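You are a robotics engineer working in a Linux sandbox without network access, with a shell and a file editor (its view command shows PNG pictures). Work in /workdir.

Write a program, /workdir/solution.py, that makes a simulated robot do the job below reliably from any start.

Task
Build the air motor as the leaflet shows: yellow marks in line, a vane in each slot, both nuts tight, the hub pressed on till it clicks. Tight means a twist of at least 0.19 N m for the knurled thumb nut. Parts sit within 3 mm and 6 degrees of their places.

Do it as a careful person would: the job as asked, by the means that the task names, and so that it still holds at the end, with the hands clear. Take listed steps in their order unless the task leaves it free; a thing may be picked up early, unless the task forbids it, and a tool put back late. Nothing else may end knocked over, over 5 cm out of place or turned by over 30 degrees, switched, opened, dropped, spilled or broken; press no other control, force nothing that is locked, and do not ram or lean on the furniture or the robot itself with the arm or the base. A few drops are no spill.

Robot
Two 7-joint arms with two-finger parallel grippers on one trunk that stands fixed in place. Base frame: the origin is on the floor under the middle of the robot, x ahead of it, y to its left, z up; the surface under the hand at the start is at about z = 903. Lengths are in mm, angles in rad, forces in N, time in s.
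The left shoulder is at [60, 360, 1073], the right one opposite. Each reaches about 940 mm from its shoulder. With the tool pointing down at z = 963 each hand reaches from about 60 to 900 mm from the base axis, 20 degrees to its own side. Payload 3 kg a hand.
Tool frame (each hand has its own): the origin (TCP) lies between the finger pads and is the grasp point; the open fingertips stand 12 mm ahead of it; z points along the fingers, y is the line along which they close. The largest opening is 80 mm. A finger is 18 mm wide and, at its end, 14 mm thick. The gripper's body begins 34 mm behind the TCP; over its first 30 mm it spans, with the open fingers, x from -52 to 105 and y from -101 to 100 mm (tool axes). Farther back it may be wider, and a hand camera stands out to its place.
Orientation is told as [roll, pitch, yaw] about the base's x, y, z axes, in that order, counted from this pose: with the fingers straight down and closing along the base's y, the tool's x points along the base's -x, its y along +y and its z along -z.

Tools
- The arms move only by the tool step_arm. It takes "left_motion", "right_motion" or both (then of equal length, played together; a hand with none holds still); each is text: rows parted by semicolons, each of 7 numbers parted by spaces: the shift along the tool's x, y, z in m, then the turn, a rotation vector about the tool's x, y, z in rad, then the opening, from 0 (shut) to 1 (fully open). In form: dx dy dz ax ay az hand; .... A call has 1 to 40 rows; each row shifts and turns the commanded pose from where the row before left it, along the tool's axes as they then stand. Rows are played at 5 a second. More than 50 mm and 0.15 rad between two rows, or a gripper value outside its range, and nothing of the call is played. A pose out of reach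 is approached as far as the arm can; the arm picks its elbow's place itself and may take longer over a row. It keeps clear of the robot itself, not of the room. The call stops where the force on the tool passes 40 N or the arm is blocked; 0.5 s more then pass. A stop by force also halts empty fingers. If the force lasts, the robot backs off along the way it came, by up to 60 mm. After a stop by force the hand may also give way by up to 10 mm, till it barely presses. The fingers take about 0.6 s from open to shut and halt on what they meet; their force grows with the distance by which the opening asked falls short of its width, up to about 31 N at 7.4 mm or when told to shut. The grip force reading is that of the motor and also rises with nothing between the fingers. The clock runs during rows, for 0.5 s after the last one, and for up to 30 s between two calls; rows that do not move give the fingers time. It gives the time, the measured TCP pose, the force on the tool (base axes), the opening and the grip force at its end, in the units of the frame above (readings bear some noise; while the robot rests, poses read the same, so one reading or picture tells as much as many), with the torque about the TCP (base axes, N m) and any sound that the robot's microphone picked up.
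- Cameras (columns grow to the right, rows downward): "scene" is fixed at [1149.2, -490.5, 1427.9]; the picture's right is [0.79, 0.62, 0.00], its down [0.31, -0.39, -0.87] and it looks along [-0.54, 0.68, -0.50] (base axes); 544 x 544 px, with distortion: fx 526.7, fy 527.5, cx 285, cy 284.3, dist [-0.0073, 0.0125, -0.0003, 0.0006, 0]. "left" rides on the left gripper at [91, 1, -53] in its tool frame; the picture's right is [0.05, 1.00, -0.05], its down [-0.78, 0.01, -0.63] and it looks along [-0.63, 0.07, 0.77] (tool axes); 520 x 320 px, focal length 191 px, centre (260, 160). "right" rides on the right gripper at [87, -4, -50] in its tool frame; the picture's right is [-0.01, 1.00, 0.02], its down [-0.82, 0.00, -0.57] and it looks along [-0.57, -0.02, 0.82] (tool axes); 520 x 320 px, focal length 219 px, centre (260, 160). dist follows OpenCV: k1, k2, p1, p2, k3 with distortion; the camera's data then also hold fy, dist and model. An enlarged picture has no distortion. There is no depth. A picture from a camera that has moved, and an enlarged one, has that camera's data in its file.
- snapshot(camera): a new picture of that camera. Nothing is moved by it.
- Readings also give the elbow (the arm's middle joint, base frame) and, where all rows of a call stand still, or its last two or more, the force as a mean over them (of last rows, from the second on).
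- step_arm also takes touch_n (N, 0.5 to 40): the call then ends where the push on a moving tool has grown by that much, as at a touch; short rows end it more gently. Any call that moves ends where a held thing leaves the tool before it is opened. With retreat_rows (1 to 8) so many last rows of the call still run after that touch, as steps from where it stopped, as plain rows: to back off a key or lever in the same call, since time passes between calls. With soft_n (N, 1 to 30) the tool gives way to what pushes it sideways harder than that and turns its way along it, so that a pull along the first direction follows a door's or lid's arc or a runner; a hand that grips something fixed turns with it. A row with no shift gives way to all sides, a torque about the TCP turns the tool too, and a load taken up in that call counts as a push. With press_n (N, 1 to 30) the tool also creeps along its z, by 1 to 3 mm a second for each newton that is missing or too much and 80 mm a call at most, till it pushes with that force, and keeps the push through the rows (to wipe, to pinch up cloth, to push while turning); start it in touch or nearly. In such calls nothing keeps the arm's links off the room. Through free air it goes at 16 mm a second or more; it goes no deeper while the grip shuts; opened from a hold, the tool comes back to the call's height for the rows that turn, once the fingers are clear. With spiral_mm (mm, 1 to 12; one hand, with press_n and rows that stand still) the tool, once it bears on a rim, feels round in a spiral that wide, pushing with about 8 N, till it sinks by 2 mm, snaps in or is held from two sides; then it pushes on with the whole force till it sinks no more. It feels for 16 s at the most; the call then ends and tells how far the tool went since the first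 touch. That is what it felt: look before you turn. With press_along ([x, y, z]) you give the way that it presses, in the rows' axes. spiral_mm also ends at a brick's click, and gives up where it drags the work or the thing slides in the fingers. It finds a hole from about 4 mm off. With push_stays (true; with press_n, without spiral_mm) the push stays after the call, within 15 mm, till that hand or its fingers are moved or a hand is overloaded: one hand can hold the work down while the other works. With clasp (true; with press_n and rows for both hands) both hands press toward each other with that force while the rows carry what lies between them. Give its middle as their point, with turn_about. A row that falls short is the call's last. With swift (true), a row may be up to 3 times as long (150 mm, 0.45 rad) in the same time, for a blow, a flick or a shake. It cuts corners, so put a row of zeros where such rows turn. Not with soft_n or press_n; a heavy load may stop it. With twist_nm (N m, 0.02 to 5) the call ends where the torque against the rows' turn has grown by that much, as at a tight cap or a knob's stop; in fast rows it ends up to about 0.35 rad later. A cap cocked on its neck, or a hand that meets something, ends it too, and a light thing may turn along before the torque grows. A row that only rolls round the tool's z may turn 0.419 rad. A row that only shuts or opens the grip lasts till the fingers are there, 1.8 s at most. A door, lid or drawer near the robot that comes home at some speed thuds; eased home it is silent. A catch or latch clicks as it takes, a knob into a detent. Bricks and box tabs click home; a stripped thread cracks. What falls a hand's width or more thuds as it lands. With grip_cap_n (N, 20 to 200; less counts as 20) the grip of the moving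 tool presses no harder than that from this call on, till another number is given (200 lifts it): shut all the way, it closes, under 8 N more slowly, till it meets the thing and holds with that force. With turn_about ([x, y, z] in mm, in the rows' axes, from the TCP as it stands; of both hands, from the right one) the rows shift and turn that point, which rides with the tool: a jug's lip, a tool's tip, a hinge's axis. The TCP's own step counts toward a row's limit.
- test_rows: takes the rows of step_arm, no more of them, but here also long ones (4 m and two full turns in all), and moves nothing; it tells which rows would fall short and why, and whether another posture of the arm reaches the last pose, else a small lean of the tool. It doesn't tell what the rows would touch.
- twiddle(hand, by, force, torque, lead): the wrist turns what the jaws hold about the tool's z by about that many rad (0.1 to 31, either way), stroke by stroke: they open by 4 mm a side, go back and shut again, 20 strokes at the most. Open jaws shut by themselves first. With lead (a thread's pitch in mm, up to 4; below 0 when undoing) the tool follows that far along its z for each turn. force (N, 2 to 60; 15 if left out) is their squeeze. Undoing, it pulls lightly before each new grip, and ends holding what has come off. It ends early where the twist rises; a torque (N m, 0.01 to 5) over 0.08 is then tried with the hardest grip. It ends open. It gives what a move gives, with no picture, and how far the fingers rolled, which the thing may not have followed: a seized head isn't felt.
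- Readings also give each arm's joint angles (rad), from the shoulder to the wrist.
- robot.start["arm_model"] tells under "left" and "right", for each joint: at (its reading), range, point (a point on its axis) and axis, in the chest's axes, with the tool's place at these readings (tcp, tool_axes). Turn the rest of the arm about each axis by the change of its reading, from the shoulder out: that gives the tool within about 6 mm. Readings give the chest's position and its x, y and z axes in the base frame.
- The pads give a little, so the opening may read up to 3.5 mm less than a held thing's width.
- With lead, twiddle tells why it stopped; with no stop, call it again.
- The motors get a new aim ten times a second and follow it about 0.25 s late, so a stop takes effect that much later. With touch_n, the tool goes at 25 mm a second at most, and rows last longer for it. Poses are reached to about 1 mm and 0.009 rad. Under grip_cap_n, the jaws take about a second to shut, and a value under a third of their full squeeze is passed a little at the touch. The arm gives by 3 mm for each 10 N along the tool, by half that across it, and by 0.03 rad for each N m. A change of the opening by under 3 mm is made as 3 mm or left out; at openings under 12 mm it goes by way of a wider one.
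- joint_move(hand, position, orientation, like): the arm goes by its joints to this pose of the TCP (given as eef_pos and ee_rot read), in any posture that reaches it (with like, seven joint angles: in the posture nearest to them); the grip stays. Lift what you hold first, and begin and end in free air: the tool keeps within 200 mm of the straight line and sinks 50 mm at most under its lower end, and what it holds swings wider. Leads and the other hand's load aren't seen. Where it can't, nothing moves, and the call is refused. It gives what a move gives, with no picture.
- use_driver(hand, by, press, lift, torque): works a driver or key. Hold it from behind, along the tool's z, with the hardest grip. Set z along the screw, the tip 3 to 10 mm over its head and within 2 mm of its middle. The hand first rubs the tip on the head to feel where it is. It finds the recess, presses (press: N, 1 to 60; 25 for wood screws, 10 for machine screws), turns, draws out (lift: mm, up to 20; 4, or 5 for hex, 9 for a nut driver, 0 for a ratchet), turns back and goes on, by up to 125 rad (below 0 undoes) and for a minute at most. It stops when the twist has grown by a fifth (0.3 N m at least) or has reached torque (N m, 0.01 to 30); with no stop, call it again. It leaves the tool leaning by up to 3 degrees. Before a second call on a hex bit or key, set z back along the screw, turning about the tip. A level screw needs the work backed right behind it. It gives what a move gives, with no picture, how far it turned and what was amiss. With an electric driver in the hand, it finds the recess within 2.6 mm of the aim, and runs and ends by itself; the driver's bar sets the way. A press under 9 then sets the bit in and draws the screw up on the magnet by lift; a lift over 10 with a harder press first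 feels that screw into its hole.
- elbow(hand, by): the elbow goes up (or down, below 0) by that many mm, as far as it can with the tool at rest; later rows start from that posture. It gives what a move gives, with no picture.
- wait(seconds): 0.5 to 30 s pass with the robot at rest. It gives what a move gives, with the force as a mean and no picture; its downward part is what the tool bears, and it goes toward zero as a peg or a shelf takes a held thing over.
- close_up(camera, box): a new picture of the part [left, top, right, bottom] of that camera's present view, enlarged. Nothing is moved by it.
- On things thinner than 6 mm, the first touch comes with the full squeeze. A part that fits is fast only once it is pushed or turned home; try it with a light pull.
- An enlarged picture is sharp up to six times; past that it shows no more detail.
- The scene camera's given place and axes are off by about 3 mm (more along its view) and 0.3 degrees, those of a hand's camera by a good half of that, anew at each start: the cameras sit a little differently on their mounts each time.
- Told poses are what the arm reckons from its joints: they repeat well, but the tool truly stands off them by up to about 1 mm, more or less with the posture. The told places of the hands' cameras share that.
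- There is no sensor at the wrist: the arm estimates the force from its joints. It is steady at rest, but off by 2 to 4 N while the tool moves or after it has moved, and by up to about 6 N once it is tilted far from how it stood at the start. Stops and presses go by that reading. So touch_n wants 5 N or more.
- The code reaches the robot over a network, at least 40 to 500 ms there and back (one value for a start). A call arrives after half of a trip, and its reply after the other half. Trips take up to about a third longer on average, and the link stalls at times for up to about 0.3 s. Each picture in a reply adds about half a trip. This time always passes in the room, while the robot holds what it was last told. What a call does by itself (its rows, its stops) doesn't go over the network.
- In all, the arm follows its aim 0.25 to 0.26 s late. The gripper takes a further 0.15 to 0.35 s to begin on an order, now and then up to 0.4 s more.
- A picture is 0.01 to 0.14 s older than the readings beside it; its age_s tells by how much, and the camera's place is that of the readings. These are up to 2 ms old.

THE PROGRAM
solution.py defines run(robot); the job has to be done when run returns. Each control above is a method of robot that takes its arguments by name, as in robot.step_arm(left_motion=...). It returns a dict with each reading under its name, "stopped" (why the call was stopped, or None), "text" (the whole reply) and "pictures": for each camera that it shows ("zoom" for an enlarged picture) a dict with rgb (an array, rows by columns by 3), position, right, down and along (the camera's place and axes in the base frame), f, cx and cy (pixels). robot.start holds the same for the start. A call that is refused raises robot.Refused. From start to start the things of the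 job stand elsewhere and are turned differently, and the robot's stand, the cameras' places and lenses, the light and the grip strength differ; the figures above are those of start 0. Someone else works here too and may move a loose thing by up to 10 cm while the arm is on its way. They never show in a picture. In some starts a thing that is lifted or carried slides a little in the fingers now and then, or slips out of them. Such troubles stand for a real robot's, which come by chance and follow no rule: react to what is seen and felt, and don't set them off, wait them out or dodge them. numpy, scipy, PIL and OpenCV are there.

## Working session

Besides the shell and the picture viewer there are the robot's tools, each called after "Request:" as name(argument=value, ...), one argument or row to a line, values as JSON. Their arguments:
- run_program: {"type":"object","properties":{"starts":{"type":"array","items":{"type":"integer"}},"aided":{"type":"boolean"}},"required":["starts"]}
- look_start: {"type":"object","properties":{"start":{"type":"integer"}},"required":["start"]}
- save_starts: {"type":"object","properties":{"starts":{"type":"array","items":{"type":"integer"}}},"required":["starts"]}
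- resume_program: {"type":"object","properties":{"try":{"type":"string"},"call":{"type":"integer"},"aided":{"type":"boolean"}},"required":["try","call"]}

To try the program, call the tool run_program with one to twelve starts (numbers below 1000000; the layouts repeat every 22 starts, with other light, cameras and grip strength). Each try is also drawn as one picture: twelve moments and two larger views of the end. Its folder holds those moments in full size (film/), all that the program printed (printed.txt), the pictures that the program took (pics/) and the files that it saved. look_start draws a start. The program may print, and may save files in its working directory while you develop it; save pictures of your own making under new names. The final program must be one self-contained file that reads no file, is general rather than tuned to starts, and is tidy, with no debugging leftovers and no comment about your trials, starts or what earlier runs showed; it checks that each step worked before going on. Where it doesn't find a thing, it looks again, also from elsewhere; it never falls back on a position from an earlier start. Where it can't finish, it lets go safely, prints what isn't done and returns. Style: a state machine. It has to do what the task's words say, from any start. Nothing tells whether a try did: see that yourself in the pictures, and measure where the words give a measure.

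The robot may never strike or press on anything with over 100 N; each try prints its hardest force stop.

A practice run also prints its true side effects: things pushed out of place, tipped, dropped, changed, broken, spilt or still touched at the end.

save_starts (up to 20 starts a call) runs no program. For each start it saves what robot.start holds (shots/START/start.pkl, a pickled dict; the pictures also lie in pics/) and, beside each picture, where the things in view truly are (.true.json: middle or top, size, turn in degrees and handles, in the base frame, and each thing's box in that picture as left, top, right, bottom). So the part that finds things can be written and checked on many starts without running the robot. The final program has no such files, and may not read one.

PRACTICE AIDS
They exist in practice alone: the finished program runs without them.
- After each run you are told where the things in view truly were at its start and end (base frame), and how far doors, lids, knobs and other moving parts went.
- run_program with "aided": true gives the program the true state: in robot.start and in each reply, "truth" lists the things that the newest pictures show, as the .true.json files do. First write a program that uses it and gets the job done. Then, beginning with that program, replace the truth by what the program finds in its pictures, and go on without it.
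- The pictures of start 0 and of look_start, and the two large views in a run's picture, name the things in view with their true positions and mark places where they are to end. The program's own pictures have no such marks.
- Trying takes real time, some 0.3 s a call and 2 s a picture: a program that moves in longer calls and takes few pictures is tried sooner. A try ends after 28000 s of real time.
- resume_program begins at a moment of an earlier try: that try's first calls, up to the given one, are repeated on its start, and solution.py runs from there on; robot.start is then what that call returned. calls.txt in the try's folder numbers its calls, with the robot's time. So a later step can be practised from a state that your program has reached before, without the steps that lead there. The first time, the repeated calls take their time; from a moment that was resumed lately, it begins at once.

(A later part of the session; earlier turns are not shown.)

```bash
cd /workdir && cat src/g_find.py
```

```text
# ---------------------------------------------------------------- finding things

# Colours against the grey board: ranges of log(red / green), log(green / blue) and log(brightness).
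PAINTS = {
    "cylinder": ((0.5, 4.0), (-0.9, 1.6), (-1.2, 2.0)),
    "plate": ((-0.15, 0.22), (-0.17, 0.25), (-0.3, 2.0)),
    "bearing": ((-0.2, 0.25), (-0.2, 0.5), (-3.0, 2.0)),
    "hub": ((0.38, 1.6), (0.08, 4.0), (-0.6, 2.0)),
    "vane": ((0.27, 0.9), (0.03, 1.3), (-1.0, 0.8)),
    "rotor": ((-0.2, 0.25), (-0.2, 0.4), (-3.0, 2.0)),
    "nut": ((-0.06, 0.45), (0.15, 1.5), (-1.2, 2.0)),
    "mark": ((-0.1, 0.55), (0.5, 4.0), (-0.5, 2.0)),
}
# How each part can lie, the likely ways and the others: turns about its x and y in degrees,
# and how far a peg or a rest may hold it above the floor.
RESTS = {
    "cylinder": ([(0, 0, 0)], [(0, 180, 0), (90, 0, 0), (-90, 0, 0), (0, 90, 0), (0, -90, 0)]),
    "plate": ([(0, 0, 5)], [(0, 0, 0), (0, 180, 2), (90, 0, 0)]),
    "bearing": ([(0, 0, 7), (0, 0, 0)], [(0, 90, 0)]),
    "hub": ([(0, 90, 0), (0, 0, 0)], [(0, 180, 0)]),
    "vane": ([(0, 0, 0)], [(90, 0, 0), (0, 90, 0)]),
    "rotor": ([(0, 0, 0), (0, 90, 0)], [(0, 28, 0)]),
    "nut": ([(0, 0, 0), (0, 48, 0), (0, 90, 0)], [(0, 180, 0)]),
}


def board_colour(bench, views):
    """The colour that the grey board has in enlarged pictures."""
    points = carry(bench.at(*BOARD_CENTRE), lattice((*BOARD_HALF * bench.size, 0), 8))
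    shown = [(view, view.project(points)) for view in views]
    return np.median(np.vstack([sample(view.rgb, pixels[None])[0, view.inside(pixels)] for view, pixels in shown]), axis=0)


def paint_map(bench, view, paint):
    """Where a view has one of the colours."""
    logs = np.log((view.rgb + 3) / (bench.grey + 3))
    tints = logs[..., 0] - logs[..., 1], logs[..., 1] - logs[..., 2], logs.max(2)
    return np.all([(low < tint) & (tint < high) for tint, (low, high) in zip(tints, PAINTS[paint])], axis=0).astype(np.float32)


def busy_map(view, radius):
    """Where a view shows edges, or has no room between them for a disc of that many pixels."""
    smooth = np.pad((view.tensor[1:-1, 1:-1, ::2].sum(2) < 2.5).astype(np.uint8), 1)
    cramped = (cv2.distanceTransform(smooth, cv2.DIST_L2, 5) < radius).astype(np.uint8)
    return cv2.distanceTransform(cramped, cv2.DIST_L2, 5) >= radius


def mean_over_views(views, images, points):
    """The mean, over the views that show each point, of an image that goes with each view."""
    total, count = np.zeros(len(points)), np.zeros(len(points))
    for view, image in zip(views, images):
        pixels = view.project(points)
        shown = view.inside(pixels)
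        total[shown] += image[tuple(np.rint(pixels[shown]).astype(int).T[::-1])]
        count += shown
    return total / np.maximum(count, 1)


def painted(bench, views, paint, points):
    """The share of the points that show one of the colours."""
    return mean_over_views(views, [paint_map(bench, view, paint) for view in views], points).mean()


def resting(shape, attitude, point):
    """The pose with the shape's middle over a point and its lowest part at that point's height."""
    pose = placed(attitude, point - attitude[:3, :3] @ shape.middle)
    return raised(pose, point[2] - carry(pose, shape.skin)[:, 2].min())


def peaks(points, scores, apart, count):
    """The indices of the best points that lie some way apart."""
    chosen, scores = [], scores.copy()
    while len(chosen) < count and len(scores) and scores.max() > 0:
        chosen.append(scores.argmax())
        scores[np.linalg.norm(points - points[chosen[-1]], axis=1) < apart] = 0
    return chosen


def twisted(shape, pose, twists):
    return [turned(pose, twist, carry(pose, shape.middle)) for twist in twists]


def hunt(shape, poses, views, moves, slack, others=()):
    """Among the shifts of the given poses, the one whose edges meet the pictures' best."""
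    scores = np.array([scan(shape, pose, moves, views, slack, others) for pose in poses])
    which, move = np.unravel_index(scores.argmax(), scores.shape)
    return shift(*moves[move]) @ poses[which]


def attitudes_of(kind):
    """The ways in which a part can lie, the upright one first."""
    angles = sorted({rest[:2] for rests in RESTS[kind] for rest in rests}, key=lambda pair: (np.hypot(*pair), pair))
    return [turn(*np.radians(pair)) for pair in angles]


def settled(bench, thing):
    """The pose into which a thing that was let go will have tipped."""
    up = max((attitude[2, :3] for attitude in attitudes_of(thing.kind)), key=lambda axis: axis @ thing.pose[2, :3])
    pose = turned(thing.pose, np.cross(thing.pose[:3, :3] @ up, UP) * (up[2] > 0.9))
    return resting(thing.shape, pose, np.r_[carry(pose, thing.shape.middle)[:2], bench.floor(thing.middle)])


def stereo(one, other):
    """Points on whatever has texture, from two wide views taken a short way apart."""
    baseline = other.eye - one.eye
    across = unit(np.cross(one.pose[:3, 2], baseline))
    grid = lattice((300, 380), 1).reshape(601, 761, 2) / one.focal
    rays = grid @ [across, unit(baseline)] + np.cross(unit(baseline), across)
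    pixels = [view.project(view.eye + 1000 * rays) for view in (one, other)]
    images = [sample(160 * np.sqrt(view.rgb / np.median(view.rgb)), where).clip(0, 255).astype(np.uint8)
              for view, where in zip((one, other), pixels)]
    matcher = cv2.StereoSGBM_create(0, 112, 7, 600, 4000, disp12MaxDiff=1, uniquenessRatio=15,
                                    speckleWindowSize=150, speckleRange=1)
    parallax = matcher.compute(*images) / 16
    textured = np.abs(cv2.Scharr(images[0], cv2.CV_32F, 1, 0, scale=1 / 32)).max(2) > 2
    keep = (parallax > 5) & textured & one.inside(pixels[0], 6)
    points = one.eye + rays[keep] * (one.focal * length(baseline) / parallax[keep])[:, None]
    points = points[other.inside(other.project(points), 6) & one.unscreened(points) & other.unscreened(points)]
    cells, counts = np.unique(np.rint(points / 5), axis=0, return_counts=True)
    return 5 * cells[counts > 1]


def find_base(views):
    """The best fit of the motor's base: a light deck with a yellow mark on a dark foot."""
    shape = kit_shapes(1.0)["base"]
    middle = np.mean([view.eye for view in views], axis=0) * [1, 1, 0] + [250, 0, TABLE_HEIGHT + BOARD_THICKNESS]
    spots = middle + lattice((300, 600, 0), 4)
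    lights = [np.log(view.rgb.mean(2) + 3) for view in views]
    yellows = [cv2.dilate(np.log((view.rgb[..., :2].min(2) + 20) / (view.rgb[..., 2] + 20)), np.ones((7, 7))) for view in views]
    deck = [(x, y, DECK) for x in (-28, 28) for y in (-14, 14)]
    foot = [(x, y, 16) for x in (-70, 70) for y in (-30, 30)] + [(x, -40, 16) for x in (-30, 30)]
    guesses = []
    for attitude in spins(60):
        near = spots[mean_over_views(views, yellows, spots + carry(attitude, (0, -38, 16))) > 0.25]
        light, dark = ([mean_over_views(views, lights, near + p) for p in carry(attitude, probes)] for probes in (deck, foot))
        contrast = np.min(light, axis=0) - np.max(dark, axis=0)
        guesses += [(contrast[k], placed(attitude, near[k])) for k in peaks(near, contrast, 40, 2)]
    fits = []
    for _, guess in sorted(guesses, key=lambda entry: -entry[0])[:8]:
        guess = hunt(shape, twisted(shape, guess, lattice((0, 0, 0.16), 0.05)), views, lattice((12, 12, 16), 4), 3.0)
        fits.append(fit(shape, guess, views, (8, 8, 8, 0, 0, 0.1), widths=(4, 2.5, 1.5, 1), size_spread=0.05))
    return max(fits, key=lambda found: found.support, default=None)


def inner_points(shape, count):
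    """Points spread a little way inside a shape's surface."""
    skin = shape.skin[np.linspace(0, len(shape.skin) - 1, count).astype(int)]
    return shape.middle + 0.8 * (skin - shape.middle)


def ribbing(view, pose, block):
    """From 0 to 1, how clearly the near side of a rod shows ribs along its axis."""
    points = np.vstack([carry(pose, ring(block.radius, z)) for z in np.linspace(block.low + 2.5, block.high - 2.5, 3)])
    outward = np.tile(ring(1, 0) @ pose[:3, :3].T, (3, 1))
    facing = np.maximum((outward * unit(view.eye - points)).sum(1), 0) ** 2
    pixels = view.project(points)
    run = unit(view.project(points + pose[:3, 2]) - pixels)
    tensor = sample(cv2.blur(view.tensor, (5, 5)), pixels[None])[0]
    return np.average(view.edge_strength(tensor, run[:, 1], -run[:, 0])[1], weights=facing + 1e-9)


class Finder:
    """Looks for one kind of part in a set of views."""

    def __init__(self, bench, kind, views, centre, without=None):
        self.bench, self.kind, self.shape, self.views = bench, kind, bench.shapes[kind], views
        self.without = without
        self.others = [(thing.shape, thing.pose) for thing in bench.things if thing is not without and thing.merit > SURE]
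        self.masks = {view: paint_map(bench, view, kind) * busy_map(view, 0.6 * self.shape.reach * view.pixels_per_mm(centre))
                      for view in views}

    def ranking(self, points):
        """For each point, the views' numbers in the order of how large and how whole they show a part there."""
        merits = []
        for view in self.views:
            pixels, scale = view.project(points), view.pixels_per_mm(points)
            merits.append(np.minimum(np.minimum(pixels, view.size - pixels).min(-1), scale * self.shape.reach))
        return np.argsort(merits, axis=0)[::-1].T

    def fill(self, views, points):
        """The share of each row of points at which the views show something of the right colour."""
        share = mean_over_views(views, [self.masks[view] for view in views], points.reshape(-1, 3))
        return np.minimum(share.reshape(points.shape[:-1]).mean(-1) / (0.7 if self.kind in ("cylinder", "vane") else 0.9), 1)

    def room(self, points):
        """How far each point lies outside the things that are known."""
        return np.min([block.distance(carry(inverse(pose), points)) for shape, pose in self.others for block in shape.blocks], axis=0)

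    def guesses(self, spots, attitude, count):
        """Rough poses, with their scores, in which the part would rest on one of the spots."""
        shape = self.shape
        middles = spots + carry(resting(shape, attitude, np.zeros(3)), shape.middle)
        window = (int(shape.reach * self.views[0].pixels_per_mm(spots.mean(0))) + 1,) * 2
        middles = middles[mean_over_views(self.views, [cv2.blur(self.masks[view], window) for view in self.views], middles) > 0.15]
        middles = middles[self.room(middles) > 1]
        upright = abs(attitude[2, 2]) > 0.99
        turns = spins(1 if upright and self.kind in ("bearing", "nut") else 48 if shape.reach > 35 else 24)
        turns = turns[:len(turns) // 2] if upright and self.kind in ("plate", "rotor", "vane") else turns
        poses = turns @ attitude @ shift(*-shape.middle)
        scores = np.zeros((len(middles), len(poses)))
        patches = np.c_[self.ranking(middles)[:, :2], np.rint((middles - spots.mean(0))[:, :2] / 130)].astype(int)
        for patch in np.unique(patches, axis=0):
            inside = np.flatnonzero((patches == patch).all(1))
            centre, views = middles[inside].mean(0), [self.views[k] for k in patch[:2]]
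            for k, pose in enumerate(poses):
                fill = self.fill(views, middles[inside, None] + carry(pose, inner_points(shape, 16)))
                filled = inside[fill > 0.65]
                if len(filled):
                    edges = scan(shape, shift(*centre) @ pose, middles[filled] - centre, views, 1.2 + shape.reach / 40,
                                 step=2.0 if shape.reach < 35 else 5.0)
                    scores[filled, k] = edges * fill[fill > 0.65]
        return [(scores[k].max(), shift(*middles[k]) @ poses[scores[k].argmax()])
                for k in peaks(middles, scores.max(1), 0.5 * shape.reach, count)]

    def rate(self, guess):
        """The thing that fits best near a pose. Its merit tells how well edges, colours and the floor bear it out."""
        bench, kind, shape = self.bench, self.kind, self.shape
        views = [self.views[k] for k in self.ranking(carry(guess, shape.middle))[:3]]
        others = self.others + [(VANE_HOLDER, guess)] * int(kind == "vane" and tilt_of(guess) < 0.3)
        found = fit(shape, guess, views, (3, 3, 3, 0.15, 0.15, 0.2), others, widths=(2.0, 1.2, 0.6, 0.3))
        if kind in ("rotor", "hub"):
            twists = np.radians(np.arange(0, 120, 7.5))[:, None] * found.pose[:3, 2]
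            guess = hunt(shape, twisted(shape, found.pose, twists), views, lattice((2, 2, 2), 1), 1.0)
            found = fit(shape, guess, views, (2, 2, 2, 0.1, 0.1, 0.1), others, widths=(1.5, 0.8, 0.4, 0.3))
        thing = Thing(kind, shape, found.pose)
        if kind in ("vane", "bearing") and found.pose[2, 2] < 0:
            thing.pose = found.pose @ shift(z=shape.height) @ turn(x=np.pi)
        sunk = np.percentile(bench.floor(thing.skin) - thing.skin[:, 2], 98)
        inner = carry(thing.pose, inner_points(shape, 100))
        thing.merit = found.support * self.fill(views, inner) * np.clip(1.2 - 0.1 * sunk, 0.3, 1) * np.mean(self.room(inner) > -1)
        tilt = tilt_of(thing.pose)
        if tilt > 2:
            thing.merit *= 0.87
        elif kind == "cylinder":
            mark = carry(thing.pose, (lattice((2, 1, 0), 1) + (0, -25.8, 39.7)) * bench.size)
            thing.merit *= 0.75 + 0.25 * painted(bench, views, "mark", mark)
        elif kind == "vane" and tilt > 1:
            ends = carry(thing.pose, np.array([4, -4, shape.height - 4, shape.height + 4])[:, None] * UP)
            colours = np.log(sample(views[0].rgb, views[0].project(ends)[None])[0] + 10)
            thing.merit *= np.clip(5 * np.abs(colours[::2] - colours[1::2]).max(1).min(), 0.4, 1)
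        elif kind == "nut":
            thing.merit *= 1 + np.sin(tilt) * (np.mean([ribbing(view, thing.pose, shape.blocks[0]) for view in views[:2]]) - 0.25)
        return thing

    def find(self, area, count, anyhow, poses=()):
        """Up to count things within an area or near the given poses, the best first.

        With anyhow, they may also lie in unlikely ways and on top of other things.
        """
        bench, shape, (likely, unlikely) = self.bench, self.shape, RESTS[self.kind]
        spots = area.spots(1.5 + shape.reach / 30) * [1, 1, 0]
        edge = bench.beyond_board(spots)
        tops = Relief(bench, area.centre[:3, 3], length(area.half) + 5, 4.0, self.without, cluttered=False).under(spots)
        spots = np.vstack([spots[edge < 10] + bench.board_top * UP, spots[edge > -5] + bench.table_top * UP,
                           tops[(tops[:, 2] > bench.board_top + 5) & anyhow]])
        guesses = [guess for about_x, about_y, prop in likely + unlikely * anyhow
                   for guess in self.guesses(spots + prop * bench.size * UP, turn(*np.radians([about_x, about_y])), 2 * count)]
        guesses = [*poses, *(pose for _, pose in sorted(guesses, key=lambda entry: -entry[0])[:3 * count + 3])]
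        if self.kind == "cylinder":
            guesses = [guess @ spin for guess in guesses for spin in spins(2)]
        things = [self.rate(guess) for guess in guesses]
        return distinct(things)[:count]


def distinct(things):
    """Finds of one kind without their doubles, the best first."""
    chosen = []
    for thing in sorted(things, key=lambda entry: -entry.merit):
        if all(length(thing.middle - other.middle) > 0.6 * thing.shape.reach for other in chosen):
            chosen.append(thing)
    return chosen


def take_stock(bench, area, tiles, sought):
    """Renew the finds within an area. The kind that is sought may lie in any way."""
    bench.leads = [thing for thing in bench.leads if not area.holds(thing.middle)]
    for kind, count in KIT.items():
        if len(bench.fitted(kind)) == count:
            continue
        spare = 2 if bench.shapes[kind].reach > 30 else 8
        finds = Finder(bench, kind, tiles, area.centre[:3, 3]).find(area, count + spare, kind == sought)
        for thing in finds:
            thing.merit *= 0.6 ** sum(dud.kind == kind and length(dud.middle - thing.middle) < 8 for dud in bench.duds)
        finds += [thing for thing in bench.leads if thing.kind == kind]
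        bench.leads = [thing for thing in bench.leads if thing.kind != kind] + distinct(finds)


def tall_bodies(bench, cloud):
    """The points of large things beside the board. These are seen only in part, so they are made higher and deeper."""
    heights, edge = cloud[:, 2] - bench.floor(cloud), bench.beyond_board(cloud)
    cloud = apart_from(bench.things, cloud[(heights > 24) & (heights < 300) & (edge > -15) & (edge < 450)])
    if not len(cloud):
        return cloud
    cells = tuple(((cloud - cloud.min(0)) // 10).astype(int).T)
    filled = np.zeros(np.max(cells, axis=1) + 1, bool)
    filled[cells] = True
    bodies = ndimage.label(filled, np.ones((3, 3, 3)))[0]
    cloud = cloud[np.bincount(bodies.ravel())[bodies[cells]] > 50]
    grown = [cloud + share * (cloud[:, 2:] - bench.table_top - 24) * (UP + bench.base.pose[:3, 1]) + aside
             for share in (0, 0.08, 0.16, 0.24) for aside in lattice((5, 5, 0), 5)[::2]]
    return 5 * np.unique(np.rint(np.vstack(grown) / 5), axis=0)


def map_clutter(bench, area, tiles, cloud):
    """Add the tall things round an area, and renew what shows on the board within it."""
    spots = area.spots(3)
    spots = spots[bench.beyond_board(spots) < -6]
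    busy = [cv2.dilate((view.tensor[..., ::2].sum(2) > 12).astype(np.float32), np.ones((9, 9))) for view in tiles]
    smudges = spots[mean_over_views(tiles, busy, spots) > 0.7] + SMUDGE * UP
    bench.smudges = np.vstack([bench.smudges[~area.holds(bench.smudges)], smudges])
    bench.tall = np.unique(np.vstack([bench.tall, tall_bodies(bench, cloud)]), axis=0)
```

```bash
cd /workdir && sed -n 1,260p src/h_states.py
```

```text
# ---------------------------------------------------------------- the job


class State(Enum):
    RISE = auto()
    FIND_BASE = auto()
    SURVEY = auto()
    INSPECT = auto()
    PLAN = auto()
    TURN_ROTOR = auto()
    GRASP = auto()
    CARRY = auto()
    SET_DOWN = auto()
    INSERT = auto()
    PRESS = auto()
    TIGHTEN = auto()
    CHECK = auto()
    RECOVER = auto()
    WITHDRAW = auto()
    END = auto()


# How often a state may be entered for one part before the job is given up.
PATIENCE = {state: 8 for state in State} | {State.INSPECT: 36, State.PLAN: 16, State.GRASP: 12, State.CARRY: 12,
                                            State.PRESS: 4, State.WITHDRAW: 3}


@dataclass
class Step:
    """One part of the leaflet. Heights are nominal ones above the board."""
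    name: str
    kind: str
    seat: float
    entry: float  # the part is brought in above this height
    short: tuple  # how far above its seat it may be let go, the better ones first
    leeway: float  # how much higher still it may stop and yet have entered
    straddle: int  # the opening with which the fingertips press on it
    finish: State = None


STEPS = [
    Step("lower bearing", "bearing", DECK - POCKET_DEPTH, DECK, (4.8, 6.5), 2.5, 16, State.PRESS),
    Step("rotor", "rotor", ROTOR_FOOT, DECK, (0,), 1.5, 0),
    Step("cylinder", "cylinder", DECK, SHAFT_TOP, (0, 5, 10), 3.0, 40),
    *(Step(f"vane {k}", "vane", DECK, SHAFT_TOP, (10, 13, 18), 5.0, 0) for k in (1, 2, 3, 4)),
    Step("end plate", "plate", CYLINDER_TOP, SHAFT_TOP, (0, 4), 3.0, 30),
    Step("upper bearing", "bearing", PLATE_TOP - POCKET_DEPTH, SHAFT_TOP, (4.8, 8), 18.0, 17, State.PRESS),
    *(Step(f"nut {k}", "nut", PLATE_TOP, SHAFT_TOP, (0,), 10.5, 0, State.TIGHTEN) for k in (1, 2)),
    Step("hub", "hub", SHAFT_TOP - HUB_BORE, SHAFT_TOP, (0,), 9.0, 0, State.PRESS),
]
CRAMPED = 0.15  # the cost from which a slot is turned to a better place before its vane goes in
PRESS_FORCE, NUT_TORQUE, NUT_TURNS = 30, 0.28, 7


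class Assembly:
    """The state machine: each state is a method that returns the next state."""

    def __init__(self, robot):
        self.robot = robot
        self.arms = [Arm(robot, name) for name in ("left", "right")]
        self.arm, self.out = self.arms[0], list(self.arms)
        self.todo = list(STEPS)
        self.state, self.retry, self.visits = State.RISE, State.RISE, Counter()
        self.bench = self.area = self.thing = self.way = self.held = self.goal = None
        self.finished = self.doubted = False

    def run(self):
        while self.state is not State.END:
            leaving = self.state is State.WITHDRAW
            self.visits[self.state] += 1
            if self.visits[self.state] > PATIENCE[self.state]:
                self.state = State.END if leaving else State.WITHDRAW
                continue
            try:
                self.state = getattr(self, self.state.name.lower())()
            except (Setback, self.robot.Refused) as setback:
                print(f"Setback in {self.state.name}: {setback}")
                self.state = State.WITHDRAW if leaving else State.RECOVER
        print("Not done: " + ", ".join(step.name for step in self.todo) if self.todo else "The air motor is built.")

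    @property
    def step(self):
        return self.todo[0]

    # ------------------------------------------------------------ moves that several states share

    def use(self, arm):
        """Work with this arm from now on, with the other one out of the way."""
        for other in self.out:
            if other is not arm:
                self.park(other)
        self.arm, self.out = arm, [arm]
        return arm

    def park(self, arm):
        pose = shift(400, 450 * arm.side, ALOFT) @ DOWN
        travel(self.bench, arm, pose, arm.chain.postures([pose])[0][0])

    def overlook(self, eye):
        """Bring the camera of the nearer arm as close as can be to a place high above the bench."""
        arm = self.use(self.arms[int(eye[1, 3] < 0)])
        tool = eye @ CROSSWISE @ DOWN @ turn(y=0.2) @ shift(*-arm.mount[:3, 3])
        inward = unit(arm.chain.shoulder - tool[:3, 3]) * [1, 1, 0]
        poses = [shift(*back * inward) @ tool for back in range(0, 400, 20)]
        joints, reached = arm.chain.postures(poses)
        arm.opening = WIDEST
        travel(self.bench, arm, poses[reached.argmax()], joints[reached.argmax()])
        return arm

    def look(self, point, span, distance=155.0, count=2):
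        """Close views of a point from several sides, as far as a camera can be brought there."""
        views, arms = [], self.arms
        for _ in range(count):
            arm, reach = plan_look(self.bench, arms, self.arm, self.thing, point, distance, views)
            if np.isfinite(reach.cost):
                self.use(arm).opening = WIDEST
                travel(self.bench, arm, reach.pose, reach.joints)
                views.append(arm.close_view(point, span))
                arms = [arm]
        return views

    def hover_over(self, pose, depth, opening):
        """Bring a hand, as upright as can be, over a place on the motor; return its pose at the place itself."""
        leans = np.radians([0, 2, -2, 4, -4, 8, -8, 12, -12, 16, -16])
        tools = np.vstack([pose @ spins(36) @ DOWN @ turn(y=lean) @ shift(z=-depth) for lean in leans])
        site = Site(self.bench, pose[:3, 3], self.thing)
        costs = site.crowding(raised(tools, 3), opening) + 3 * np.abs(leans).repeat(36)
        arm, reach = min(((arm, site.best_reach(arm, tools, costs + 0.2 * (arm is not self.arm), HOVER))
                          for arm in self.arms), key=lambda way: way[1].cost)
        if np.isinf(reach.cost):
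            raise Setback("no hand can be brought over the part")
        self.use(arm).opening = opening
        travel(self.bench, arm, raised(reach.pose, HOVER), reach.joints)
        return shift(*carry(self.sight_motor(), pose[:3, 3]) - pose[:3, 3]) @ reach.pose

    def stroke(self, tool):
        """How far back and how far on, clockwise, the hand is free to turn about the upright line through its TCP."""
        arm, angles = self.arm, lattice((5.0,), 0.1)
        poses = np.array([turned(tool, -angle * UP) for angle in angles])
        free = arm.chain.solve(poses, arm.joints + angles * np.eye(7)[6])[1]
        free &= np.isfinite(Site(self.bench, tool[:3, 3], self.thing).crowding(raised(poses, 3), 0))
        barred = angles[~free, 0]
        back = barred[barred < 0].max(initial=-4.5) + 0.1
        return back, min(barred[barred > 0].min(initial=4.5) - 0.1, back + 4.4)

    def let_go(self):
        self.held = None
        self.arm.set_opening(self.way.grip.release)
        self.arm.lift(HOVER + 10)

    def lay_down(self, tool):
        """Lower the held part till it stands, and leave it there."""
        self.arm.feel_down(tool)
        self.thing.pose = self.arm.pose @ self.held
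        self.thing.pose = settled(self.bench, self.thing)
        self.let_go()

    def put_back(self):
        self.thing.pose = self.arm.pose @ self.held
        travel(self.bench, self.arm, raised(self.way.pick.pose, 2 * HOVER), self.way.pick.joints, self.thing)
        self.lay_down(self.way.pick.pose)

    def search(self, point=None):
        """Have the next survey cover the surroundings of a point, or else the whole bench."""
        bench, self.retry = self.bench, State.SURVEY
        if point is None:
            self.area = Area(bench.at(0, -5), (340, 205))
        else:
            self.area = Area(placed(bench.base.pose, (*point[:2], bench.board_top)), (165, 145))
        return State.SURVEY

    # ------------------------------------------------------------ measurements that several states share

    def gripping(self):
        width = self.way.grip.width
        return -min(4, 0.7 * width) < self.arm.width - width < 3.5

    def measure_held(self, *guesses):
        """See how the part sits between the fingers."""
        if not self.gripping():
            raise Setback("the part is not between the fingers")
        arm, thing, depth = self.arm, self.thing, self.way.grip.depth
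        shape, others, guesses = thing.shape, self.bench.others(thing), [*guesses, self.held]
        views = [arm.close_view(carry(arm.pose @ guesses[0], shape.middle), 2.2 * shape.reach + 15)]
        poses = [arm.pose @ shift(z=depth) @ turn(y=swing) @ shift(z=-depth) @ guess
                 for guess in guesses for swing in np.radians(np.arange(-36, 37, 4))]
        slid = hunt(shape, poses, views, lattice((6, 0, 9), 1.2) @ arm.pose[:3, :3].T, 1.0, others)
        fits = [fit(shape, pose, views, (1.0, 0.4, 0.5, 0.04, 0.05, 0.02), others, axes=arm.pose)
                for pose in (slid, *arm.pose @ guesses)]
        found = max(fits, key=lambda entry: entry.support - 0.05 * (entry is fits[0]))
        if found.support < 0.4:
            raise Setback("the part sits badly between the fingers")
        thing.pose, self.held = found.pose, inverse(arm.pose) @ found.pose

    def sight_motor(self, views=None):
        """Make the motor fit the views, or a picture taken from here; return the small change."""
        bench = self.bench
        top = [thing for thing in bench.built if thing.kind in ("base", "cylinder", "plate") and thing is not self.thing][-1]
        views = views or [self.arm.close_view(top.middle, 120)]
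        found = fit(top.shape, top.pose, views, (0.6, 0.6, 0.2 * len(views) ** 2, 0, 0, 0.004), bench.others(top))
        change = found.pose @ inverse(top.pose) if found.support > 0.5 else np.eye(4)
        for thing in bench.built:
            thing.pose = change @ thing.pose
        return change

    def spin_rotor(self, angle):
        for thing in self.bench.fitted("rotor") + self.bench.fitted("vane"):
            thing.pose = turned(thing.pose, angle * UP, self.bench.base.pose[:3, 3])

    def sight_rotor(self):
        """See how the slots stand now; return the change that makes the rotor fit this picture."""
        bench = self.bench
        rotor = bench.fitted("rotor")[0]
        view = self.arm.close_view(bench.at(z=CYLINDER_TOP + 8)[:3, 3], 70)
        others, before = bench.others(rotor), rotor.pose
        poses = twisted(rotor.shape, before, lattice((0, 0, 0.78), 0.052))
        pose = hunt(rotor.shape, poses, [view], lattice((1.7, 1.7, 0), 0.8), 0.8, others)
        found = fit(rotor.shape, pose, [view], (0.7, 0.7, 0.2, 0.004, 0.004, 0.05), others)
        self.spin_rotor(turn_between(before, found.pose)[2])
        return found.pose @ inverse(before)

    def seats(self):
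        """The free places of the present part, each with a cost. Vanes have most room far from the mark."""
        bench, step = self.bench, self.step
        if step.kind == "vane":
            first = yaw_of(bench.fitted("rotor")[0].pose[:3, 0]) - yaw_of(bench.base.pose[:3, 0])
            seats = [(bench.at(z=step.seat) @ turn(z=angle) @ shift((VANE_RADIUS + np.sin(angle)) * bench.size),
                      1 - np.sin(angle)) for angle in first + np.arange(4) * np.pi / 2]
        else:
            seats = [(bench.at(x, 0, step.seat), 0) for x in ((-STUD_X, STUD_X) if step.kind == "nut" else (0,))]
        return [(seat, cost) for seat, cost in seats
                if all(length((seat - thing.pose)[:3, 3]) > 10 for thing in bench.fitted(step.kind))]

    def goals(self):
        step = self.step
        ways = [(raised(pose, short), cost + 0.1 * (short - step.short[0]))
                for seat, cost in self.seats() if cost < CRAMPED
                for pose in likenesses(step.kind, seat) for short in step.short]
        poses, costs = map(np.array, zip(*ways))
        rise = (step.entry - step.seat) * self.bench.size - step.short[0] + 10
        return Goals(poses, costs, rise, True, np.radians(17) if step.kind in ("nut", "hub") else STEEPEST_LEAN)

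    # ------------------------------------------------------------ the states

    def rise(self):
        """Lift both hands over the bench and see how their cameras sit."""
        for arm in self.arms:
            arm.go(raised(arm.aim, max(ALOFT - arm.pose[2, 3], 0)), shift(520, 190 * arm.side, ALOFT) @ DOWN)
            arm.calibrate()
        return State.FIND_BASE

    def find_base(self):
        """Find the motor's base and the kit's size, from another place at each attempt."""
        self.retry, self.out = State.FIND_BASE, list(self.arms)
        ahead, aside = ((520, 190), (620, 150), (560, 330), (440, 150))[(self.visits[State.FIND_BASE] - 1) % 4]
        for arm in self.arms:
            arm.go(raised(arm.aim, ALOFT - arm.pose[2, 3]), shift(ahead, aside * arm.side, ALOFT) @ DOWN)
        found = find_base([arm.wide_view() for arm in self.arms])
```

```bash
cd /workdir && sed -n 261,510p src/h_states.py; cat dev/harness.py
```

```text
        if not found or found.support < 0.4:
            raise Setback("the motor's base is not in sight")
        self.bench, self.arm = Bench(found.pose, found.size), self.arms[int(found.pose[1, 3] < 0)]
        views = self.look(self.bench.at(z=40)[:3, 3], 160, 190, 3)
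        base = self.bench.base
        poses = twisted(base.shape, base.pose, lattice((0, 0, 0.03), 0.015))
        pose = hunt(base.shape, poses, views, lattice((6, 6, 9), 1.5), 1.5)
        found = fit(base.shape, pose, views, (4, 4, 4, 0, 0, 0.05), widths=(2, 1, 0.5, 0.3, 0.2), size_spread=0.03)
        if found.support < 0.45:
            raise Setback("what seemed to be the motor's base is something else")
        self.bench = Bench(found.pose, found.size * self.bench.size)
        return self.search()

    def survey(self):
        """Look over an area from a row of places, for the parts and for what stands in the way."""
        bench, centre, (wide, deep) = self.bench, self.area.centre, self.area.half
        tiles, cloud, first = [], [], bench.grey is None
        for k, x in enumerate(self.arm.side * spread_over(40 - wide, wide - 40, 125), self.visits[State.SURVEY]):
            arm = self.overlook(centre @ shift(x, -115 - 50 * (k % 2), 385))
            view = arm.wide_view()
            tiles += [arm.close_view(carry(centre, (x, y, 0)), 175) for y in spread_over(80 - deep, deep - 80, 135)]
            arm.go(shift(-35, -35 * np.sign(x or 1)) @ arm.aim)
            cloud.append(stereo(view, arm.wide_view()))
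        if first:
            bench.grey = board_colour(bench, tiles)
        take_stock(bench, self.area, tiles, None if first else self.step.kind)
        map_clutter(bench, self.area, tiles, np.vstack(cloud))
        return State.INSPECT

    def inspect(self):
        """See from close by whether the likeliest find is the part, and how it lies."""
        bench, kind, self.retry = self.bench, self.step.kind, State.INSPECT
        looks = self.visits[State.INSPECT]
        if not bench.likeliest(kind) or looks % 12 == 0:
            return self.search()
        self.thing = thing = min(bench.likeliest(kind), key=lambda lead: lead.refusals)
        views = self.look(thing.middle, 2 * thing.shape.reach + 35)
        finds = views and Finder(bench, kind, views, thing.middle, thing).find(
            Area(shift(*thing.middle), (10, 10)), 1, True, [thing.pose])
        merit = finds[0].merit if finds else 0.0
        if merit > max(SURE - 0.012 * looks, 0.5):
            thing.pose, thing.merit = finds[0].pose, 1.0
            bench.tall = apart_from([thing], bench.tall)
            return State.PLAN
        gone = merit < 0.42 and (thing.merit == 1 or thing.merit > 0.55 and not self.visits[State.SURVEY])
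        thing.merit = 0.5 * min(merit, thing.merit)
        bench.duds.append(Thing(kind, thing.shape, thing.pose))
        return self.search(thing.middle) if gone else State.INSPECT

    def plan(self):
        """Choose arm and grip. If none takes the part straight to its seat, it is first set down in a better way."""
        bench, thing = self.bench, self.thing
        if min(cost for _, cost in self.seats()) > CRAMPED:
            return State.TURN_ROTOR
        self.way = plan_move(bench, self.arms, thing, self.goals())
        for attitude in attitudes_of(thing.kind):
            if not self.way:
                ways = [plan_move(bench, self.arms, thing, goals) for goals in resting_places(bench, self.arms, thing, attitude)]
                self.way = min(filter(None, ways), key=lambda way: way.cost, default=None)
        if not self.way:
            thing.refusals += 1
            raise Setback("no hand can take the part")
        return State.GRASP

    def turn_rotor(self):
        """Turn the rotor by its shaft till an empty slot faces away from the mark."""
        bench, vane = self.bench, self.thing
        self.thing = bench.fitted("rotor")[0]
        slot = min(self.seats(), key=lambda entry: entry[1])[0]
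        angle = wrapped(yaw_of(bench.base.pose[:3, 1]) - yaw_of(slot[:3, 0]))
        tool = self.hover_over(bench.at(z=SHAFT_TOP - 10), 0, 22)
        self.arm.feel_down(tool, pace=4)
        self.arm.twiddle(by=-angle, force=10)
        self.spin_rotor(angle)
        self.arm.lift(HOVER + 10)
        self.sight_rotor()
        self.thing = vane
        return State.PLAN

    def grasp(self):
        """Take the part, if it still lies where it was seen."""
        bench, thing, way = self.bench, self.thing, self.way
        arm = self.use(way.arm)
        arm.opening = way.grip.opening
        travel(bench, arm, raised(way.pick.pose, HOVER), way.pick.joints)
        view = arm.close_view(thing.middle, 2 * thing.shape.reach + 15)
        found = fit(thing.shape, thing.pose, [view], (0.5, 0.5, 0.15, 0.005, 0.005, 0.01), bench.others(thing))
        if found.support < 0.38:
            raise Setback("the part is not where it was")
        tool, thing.pose = found.pose @ inverse(thing.pose) @ way.pick.pose, found.pose
        if arm.feel_down(tool) > 3:
            thing.refusals += 1
            raise Setback("the fingers met something on their way down")
        arm.set_opening(0)
        if not self.gripping():
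            raise Setback("the fingers missed the part")
        self.held = inverse(arm.pose) @ thing.pose
        arm.lift(HOVER + 40 * (thing.kind == "rotor" and tilt_of(thing.pose) > 0.3))
        self.measure_held(way.held)
        return State.CARRY

    def carry(self):
        """Bring the part over its place or, if that cannot be done or has failed twice, over a free spot."""
        bench, arm, thing, way = self.bench, self.arm, self.thing, self.way
        way.offers += 1
        spots = (goals for attitude in attitudes_of(thing.kind) for goals in resting_places(bench, [arm], thing, attitude))
        for goals in itertools.chain([way.goals] * (way.offers < 3), spots):
            reach, rise = plan_delivery(bench, arm, thing, self.held, way.grip.release, goals)
            if np.isfinite(reach.cost):
                self.goal, thing.pose = reach.pose @ self.held, arm.pose @ self.held
                travel(bench, arm, raised(reach.pose, rise), reach.joints, thing)
                self.measure_held()
                if gap(self.goal @ inverse(self.held), reach.pose) > 8:
                    return State.CARRY
                return State.INSERT if goals.on_motor else State.SET_DOWN
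        self.put_back()
        return State.INSPECT

    def set_down(self):
        """Leave the part on a free spot, to take it anew."""
        self.lay_down(raised(self.goal @ inverse(self.held), -0.5))
        return State.INSPECT

    def insert(self):
        """Line the part up by a last picture and lower it, feeling for the way in if it stops short."""
        arm, step, clicks = self.arm, self.step, self.arm.clicks
        goal = (self.sight_rotor() if step.kind == "vane" else self.sight_motor()) @ self.goal
        tool = goal @ inverse(self.held)
        arm.go(raised(tool, arm.aim[2, 3] - tool[2, 3] - 3), pace=3)
        left = arm.feel_down(tool)
        if left > step.leeway:
            arm.push_down(10, spiral_mm=3)
            left = arm.pose[2, 3] - tool[2, 3]
        if left > step.leeway and arm.feel_down(raised(arm.aim, -left)) > step.leeway:
            raise Setback("the part did not go in")
        seat = min(self.seats(), key=lambda entry: length((entry[0] - goal)[:2, 3]))[0]
        self.thing.pose, self.retry = placed(goal, seat[:3, 3]), State.CHECK
        self.bench.leads.remove(self.thing)
        self.bench.built.append(self.thing)
        self.finished = not step.finish or step.kind == "hub" and arm.clicks > clicks
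        if step.kind != "hub":
            self.let_go()
        return step.finish or State.CHECK

    def press(self):
        """Press the part home, in the grip if it is still held and else with the fingertips."""
        thing, clicks = self.thing, sum(arm.clicks for arm in self.arms)
        if self.held is None:
            tool = self.hover_over(raised(thing.pose, thing.shape.height), FINGERTIP, self.step.straddle)
            self.arm.feel_down(tool, pace=3)
        else:
            tool = raised(self.arm.aim, (thing.pose - self.arm.aim @ self.held)[2, 3])
        self.arm.move(raised(tool, -24), pace=1, touch_n=PRESS_FORCE + self.visits[State.PRESS] - 1)
        self.finished |= thing.kind != "hub" or sum(arm.clicks for arm in self.arms) > clicks
        if self.held is None:
            self.arm.lift(HOVER + 10)
        else:
            self.let_go()
        return State.CHECK

    def tighten(self):
        """Run the nut down its stud stroke by stroke, till it twice withstands a slow turn with the full twist."""
        nut, firm = self.thing, 0
        loose = round(2 * nut.shape.blocks[0].radius + 5.3)
        tool = self.hover_over(raised(nut.pose, nut.shape.height), 0, loose)
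        arm = self.arm
        if arm.feel_down(tool) > 3:
            raise Setback("the fingers did not get round the nut")
        back, on = self.stroke(tool)
        middle = turned(tool, -(back + on) / 2 * UP)
        for _ in range(int(2 * np.pi * NUT_TURNS / max(on - back, 1)) + 2):
            arm.opening = loose
            arm.spin(turn_between(middle, arm.aim)[2] - (on - back) / 2)
            arm.go(turned(tool, -back * UP))
            arm.opening = 0
            firm = 0 if arm.spin(0.17, 0.03, twist_nm=NUT_TORQUE) else firm + 1
            if firm == 2:
                self.finished = True
                break
            if not firm:
                arm.spin(on - back - 0.17, twist_nm=1.5 * NUT_TORQUE)
        arm.set_opening(loose)
        arm.lift(HOVER + 10)
        return State.CHECK

    def check(self):
        """See that the part is in its place and all the way down."""
        bench, thing, step = self.bench, self.thing, self.step
        shape, top, again = thing.shape, thing.shape.height * UP, self.doubted
        views = self.look(carry(thing.pose, top), 115, count=2 + again)
        self.sight_motor(views)
        seat, others = thing.pose, bench.others(thing)
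        poses = twisted(shape, seat, lattice((0, 0, 1.05 * (thing.kind in ("rotor", "hub"))), 0.08))
        pose = hunt(shape, poses, views, lattice((2, 2, 9), 1) + 9 * UP, 1.0, others)
        found = fit(shape, pose, views, (0.7, 0.7, 1, 0.02, 0.02, 0.05), others)
        face = carry(found.pose, shape.skin[shape.skin[:, 2] > shape.height - 0.5] * [0.8, 0.8, 1])
        missing = painted(bench, views, thing.kind, face) < 0.3 or found.support < (0.25 if thing.kind == "vane" else 0.4)
        self.doubted = missing and not again
        if self.doubted:
            return State.CHECK
        if missing:
            bench.built.remove(thing)
            self.search(thing.middle)
            raise Setback("the part is not in its place")
        proud = (carry(found.pose, top) - carry(seat, top))[2]
        if not self.finished or proud > (1.2 if self.visits[State.CHECK] < 3 else 2.5):
            return step.finish or State.PRESS
        if thing.kind == "rotor":
            thing.pose = turned(thing.pose, turn_between(thing.pose, found.pose) * UP)
        self.todo.pop(0)
        self.visits.clear()
        return State.INSPECT if self.todo else State.WITHDRAW

    def recover(self):
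        """Get the hand clear. A held part is offered once more, or put back; one that slipped out is looked for."""
        arm = self.arm
        if self.held is not None and not self.gripping():
            self.held = None
            if self.retry is not State.CHECK:
                self.thing.merit, back = 0.0, (self.way.pick.pose - arm.pose)[:3, 3] * [1, 1, 0]
                self.search(arm.pose[:3, 3] + min(length(back), 50) * unit(back))
        if arm.opening == 0 and self.way and (self.held is None or self.retry is State.CHECK):
            self.held = None
            arm.set_opening(min(arm.width + 10, WIDEST))
        arm.move(raised(arm.aim, np.clip(ALOFT - arm.pose[2, 3], 0, HOVER)), pace=7)
        if self.held is not None:
            if self.way.offers < 4:
                return State.CARRY
            self.put_back()
        return self.retry

    def withdraw(self):
        """Let go of whatever is held and take the hands away."""
        if self.held is not None and self.visits[State.WITHDRAW] == 1:
            self.put_back()
        elif self.held is not None:
            self.lay_down(raised(self.arm.aim, self.bench.table_top - self.arm.aim[2, 3]))
        for arm in self.out if self.bench else ():
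            self.park(arm)
        return State.END


def run(robot):
    Assembly(robot).run()
"""Dev only: logs calls and fits, saves overlays and checkpoints. exec'd after the joined source."""
import sys,os,pickle,time,re,traceback,glob
np.set_printoptions(precision=2,suppress=True,linewidth=220)
MAXCALLS=900; MAXWALL=7000; T0=time.time()
class Proxy:
    def __init__(s,r,n=0): s.r=r; s.start=r.start; s.Refused=r.Refused; s.n=n
    def __getattr__(s,name):
        def call(**k):
            s.n+=1
            if s.n>MAXCALLS or time.time()-T0>MAXWALL: raise RuntimeError('guard')
            r=getattr(s.r,name)(**k)
            if name not in('snapshot','close_up'):
                h=k.get('hand') or ('left' if 'left_motion' in k else 'right')
                m=k.get(h+'_motion','')
                o={a:(np.round(b,2).tolist() if a!='hand' else b) for a,b in k.items() if 'motion' not in a}
                extra=[l for l in r['text'].splitlines() if not re.match(r'(left|right)[_ ](eef|ee_|cont|ft_|grip|joint|elbow|mean)|chest|time_s|stops so',l)]
                print(f"  #{s.n} {r['time_s']:.0f}s {name[:4]} {h[0]} {m.count(';')+1}r {o or ''} p{np.array(r[h+'_eef_pos'])} F{np.array(r[h+'_contact_force'])} T{np.array(r[h+'_ft_torque'])} w{r[h+'_gripper_width']} g{r[h+'_grip_force']:.0f} q{np.array(r[h+'_joint angles'])[[2,3,6]]}",re.sub(r'the force on the tool changed by as much.*?tool got','touch',' / '.join(extra))[:500])
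            return r
        return call
_fit=fit; SHOW=[0]
def overlay(view,shape,pose,others,size=1.):
    im=np.ascontiguousarray(view.rgb[...,::-1].clip(0,255).astype('u1'))
    for q in view.project(view.outline(shape,pose,1.0 if shape.reach<45 else 2.0,others,size)[0]):
        if np.abs(q).max()<2000: cv2.circle(im,tuple(int(x) for x in np.round(q*16)),9,(0,255,0),-1,cv2.LINE_AA,4)
    return im
def fit(shape,pose,views,spread,others=(),**k):
    f=_fit(shape,pose,views,spread,others,**k)
    who=sys._getframe(1).f_code.co_name
    if who not in QUIET and not (who=='find_base' and len(views)==2):
        A=k.get('axes',np.eye(4))[:3,:3]
        kind=[n for n,s in (JOB.bench.shapes.items() if JOB.bench else []) if s is shape]
        SHOW[0]+=1
        print(f"  fit{SHOW[0]:03d} {who} {kind} sup {f.support:.2f} d{(carry(f.pose,shape.middle)-carry(pose,shape.middle))@A} r{np.degrees(turn_between(pose,f.pose))@A} at{carry(f.pose,shape.middle)} tilt {np.degrees(tilt_of(f.pose)):.1f}"+(f" size {f.size:.4f}" if abs(f.size-1)>1e-4 else ''))
        cv2.imwrite(f'fits/{SHOW[0]:03d}.jpg',np.hstack([overlay(v,shape,f.pose,others,f.size) for v in views[:3]]))
    return f
QUIET={'rate','<listcomp>','<genexpr>'}
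_find=Finder.find
def _find2(self,*a,**k):
    t=time.process_time(); r=_find(self,*a,**k)
    print('  found',self.kind,f'{time.process_time()-t:.0f}s',' | '.join(f'{t.merit:.2f} {t.middle.round()} t{np.degrees(tilt_of(t.pose)):.0f}' for t in r[:6]))
    if len(self.views)<3 and r:
        SHOW[0]+=1; cv2.imwrite(f'fits/{SHOW[0]:03d}.jpg',np.hstack([overlay(v,r[0].shape,r[0].pose,self.others) for v in self.views])); print(f'  fit{SHOW[0]:03d} INSPECT {self.kind} {r[0].merit:.2f}')
    return r
Finder.find=_find2
_feel=Arm.feel_down
def _feel2(self,*a,**k):
    r=_feel(self,*a,**k); print(f'  left {sys._getframe(1).f_code.co_name} {r:.1f}'); return r
Arm.feel_down=_feel2
_painted=painted
def painted(*a):
    r=_painted(*a); L=sys._getframe(1).f_locals
    if 'seat' in L: print(f"CHECK {L['step'].name} sup {L['found'].support:.2f} paint {r:.2f}",carry(L['found'].pose,L['top'])-carry(L['seat'],L['top']),f"tilt {np.degrees(tilt_of(L['found'].pose)):.1f}")
    return r
_plan=plan_move
def plan_move(*a,**k):
    t=time.process_time(); p=_plan(*a,**k)
    print(f'  plan {time.process_time()-t:.1f}s',p and f'{p.arm.name} cost {p.cost:.2f} grip {p.grip.cost:.2f} at{p.grip.pose[:3,3]} z{p.grip.pose[:3,2]} pick {p.pick.cost:.2f} z{p.pick.pose[:3,2]} x{p.pick.pose[:3,0]}'); return p
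class Saver(pickle.Pickler):
    def persistent_id(s,o):
        if isinstance(o,Proxy): return 'robot'
        if isinstance(o,View): return 'none'
        if isinstance(o,State): return 'state:'+o.name
        if isinstance(o,Step): return 'step:'+o.name
        if isinstance(o,type) and globals().get(o.__name__) is o and o.__module__==__name__: return 'class:'+o.__name__
class Loader(pickle.Unpickler):
    def persistent_load(s,p):
        k,_,n=p.partition(':')
        return {'robot':lambda:ROBOT,'none':lambda:None,'state':lambda:State[n],'class':lambda:globals()[n],'step':lambda:[x for x in STEPS if x.name==n][0]}[k]()
_view_of=Arm.view_of
def view_of(self,picture):
    v=_view_of(self,picture)
    with open('views.pkl','ab') as f: pickle.dump(dict(n=ROBOT.n,state=JOB.state.name,step=JOB.todo[0].name if JOB.todo else '',hand=self.name,tool=self.pose,width=self.width,pose=v.pose,f=picture['f'],cx=picture['cx'],cy=picture['cy'],png=cv2.imencode('.png',np.ascontiguousarray(picture['rgb']))[1]),f)
    return v
Arm.view_of=view_of
def run(robot):
    global JOB,ROBOT
    out=sys.stdout; sys.stdout=open('log.txt','w',buffering=1)
    os.makedirs('fits',exist_ok=True); os.makedirs('ck',exist_ok=True)
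    ROBOT=Proxy(robot)
    if robot.start['time_s']>1:
        JOB=Loader(open(f'/workdir/runs/{RESUME[0]}/ck/{RESUME[1]}.pkl','rb')).load(); ROBOT.n=int(RESUME[1].split('_')[0])
    else: JOB=Assembly(ROBOT)
    def wrap(name):
        f=getattr(Assembly,name)
        def g(self):
            step=self.todo[0].name if self.todo else 'done'
            print(f'== {name} ({step}) call {ROBOT.n} cpu {time.process_time():.0f}')
            Saver(open(f'ck/{ROBOT.n}_{name}.pkl','wb')).dump(self)
            if (name,step)==STOP or name==STOP: return State.END
            return f(self)
        setattr(Assembly,name,g)
    for st in State:
        if hasattr(Assembly,st.name.lower()): wrap(st.name.lower())
    try:
        if 'experiment' in globals(): experiment(JOB)
        else: JOB.run()
    except Exception: traceback.print_exc(file=sys.stdout); print(traceback.format_exc()[-300:],file=out)
    import resource
    print('todo',len(JOB.todo),'calls',ROBOT.n,f'cpu {time.process_time():.0f}','MB',resource.getrusage(0).ru_maxrss//1024,file=out); sys.stdout=out
RESUME=STOP=None
START=int(re.search(r'start(\d+)',os.getcwd()+'start0').group(1))
```

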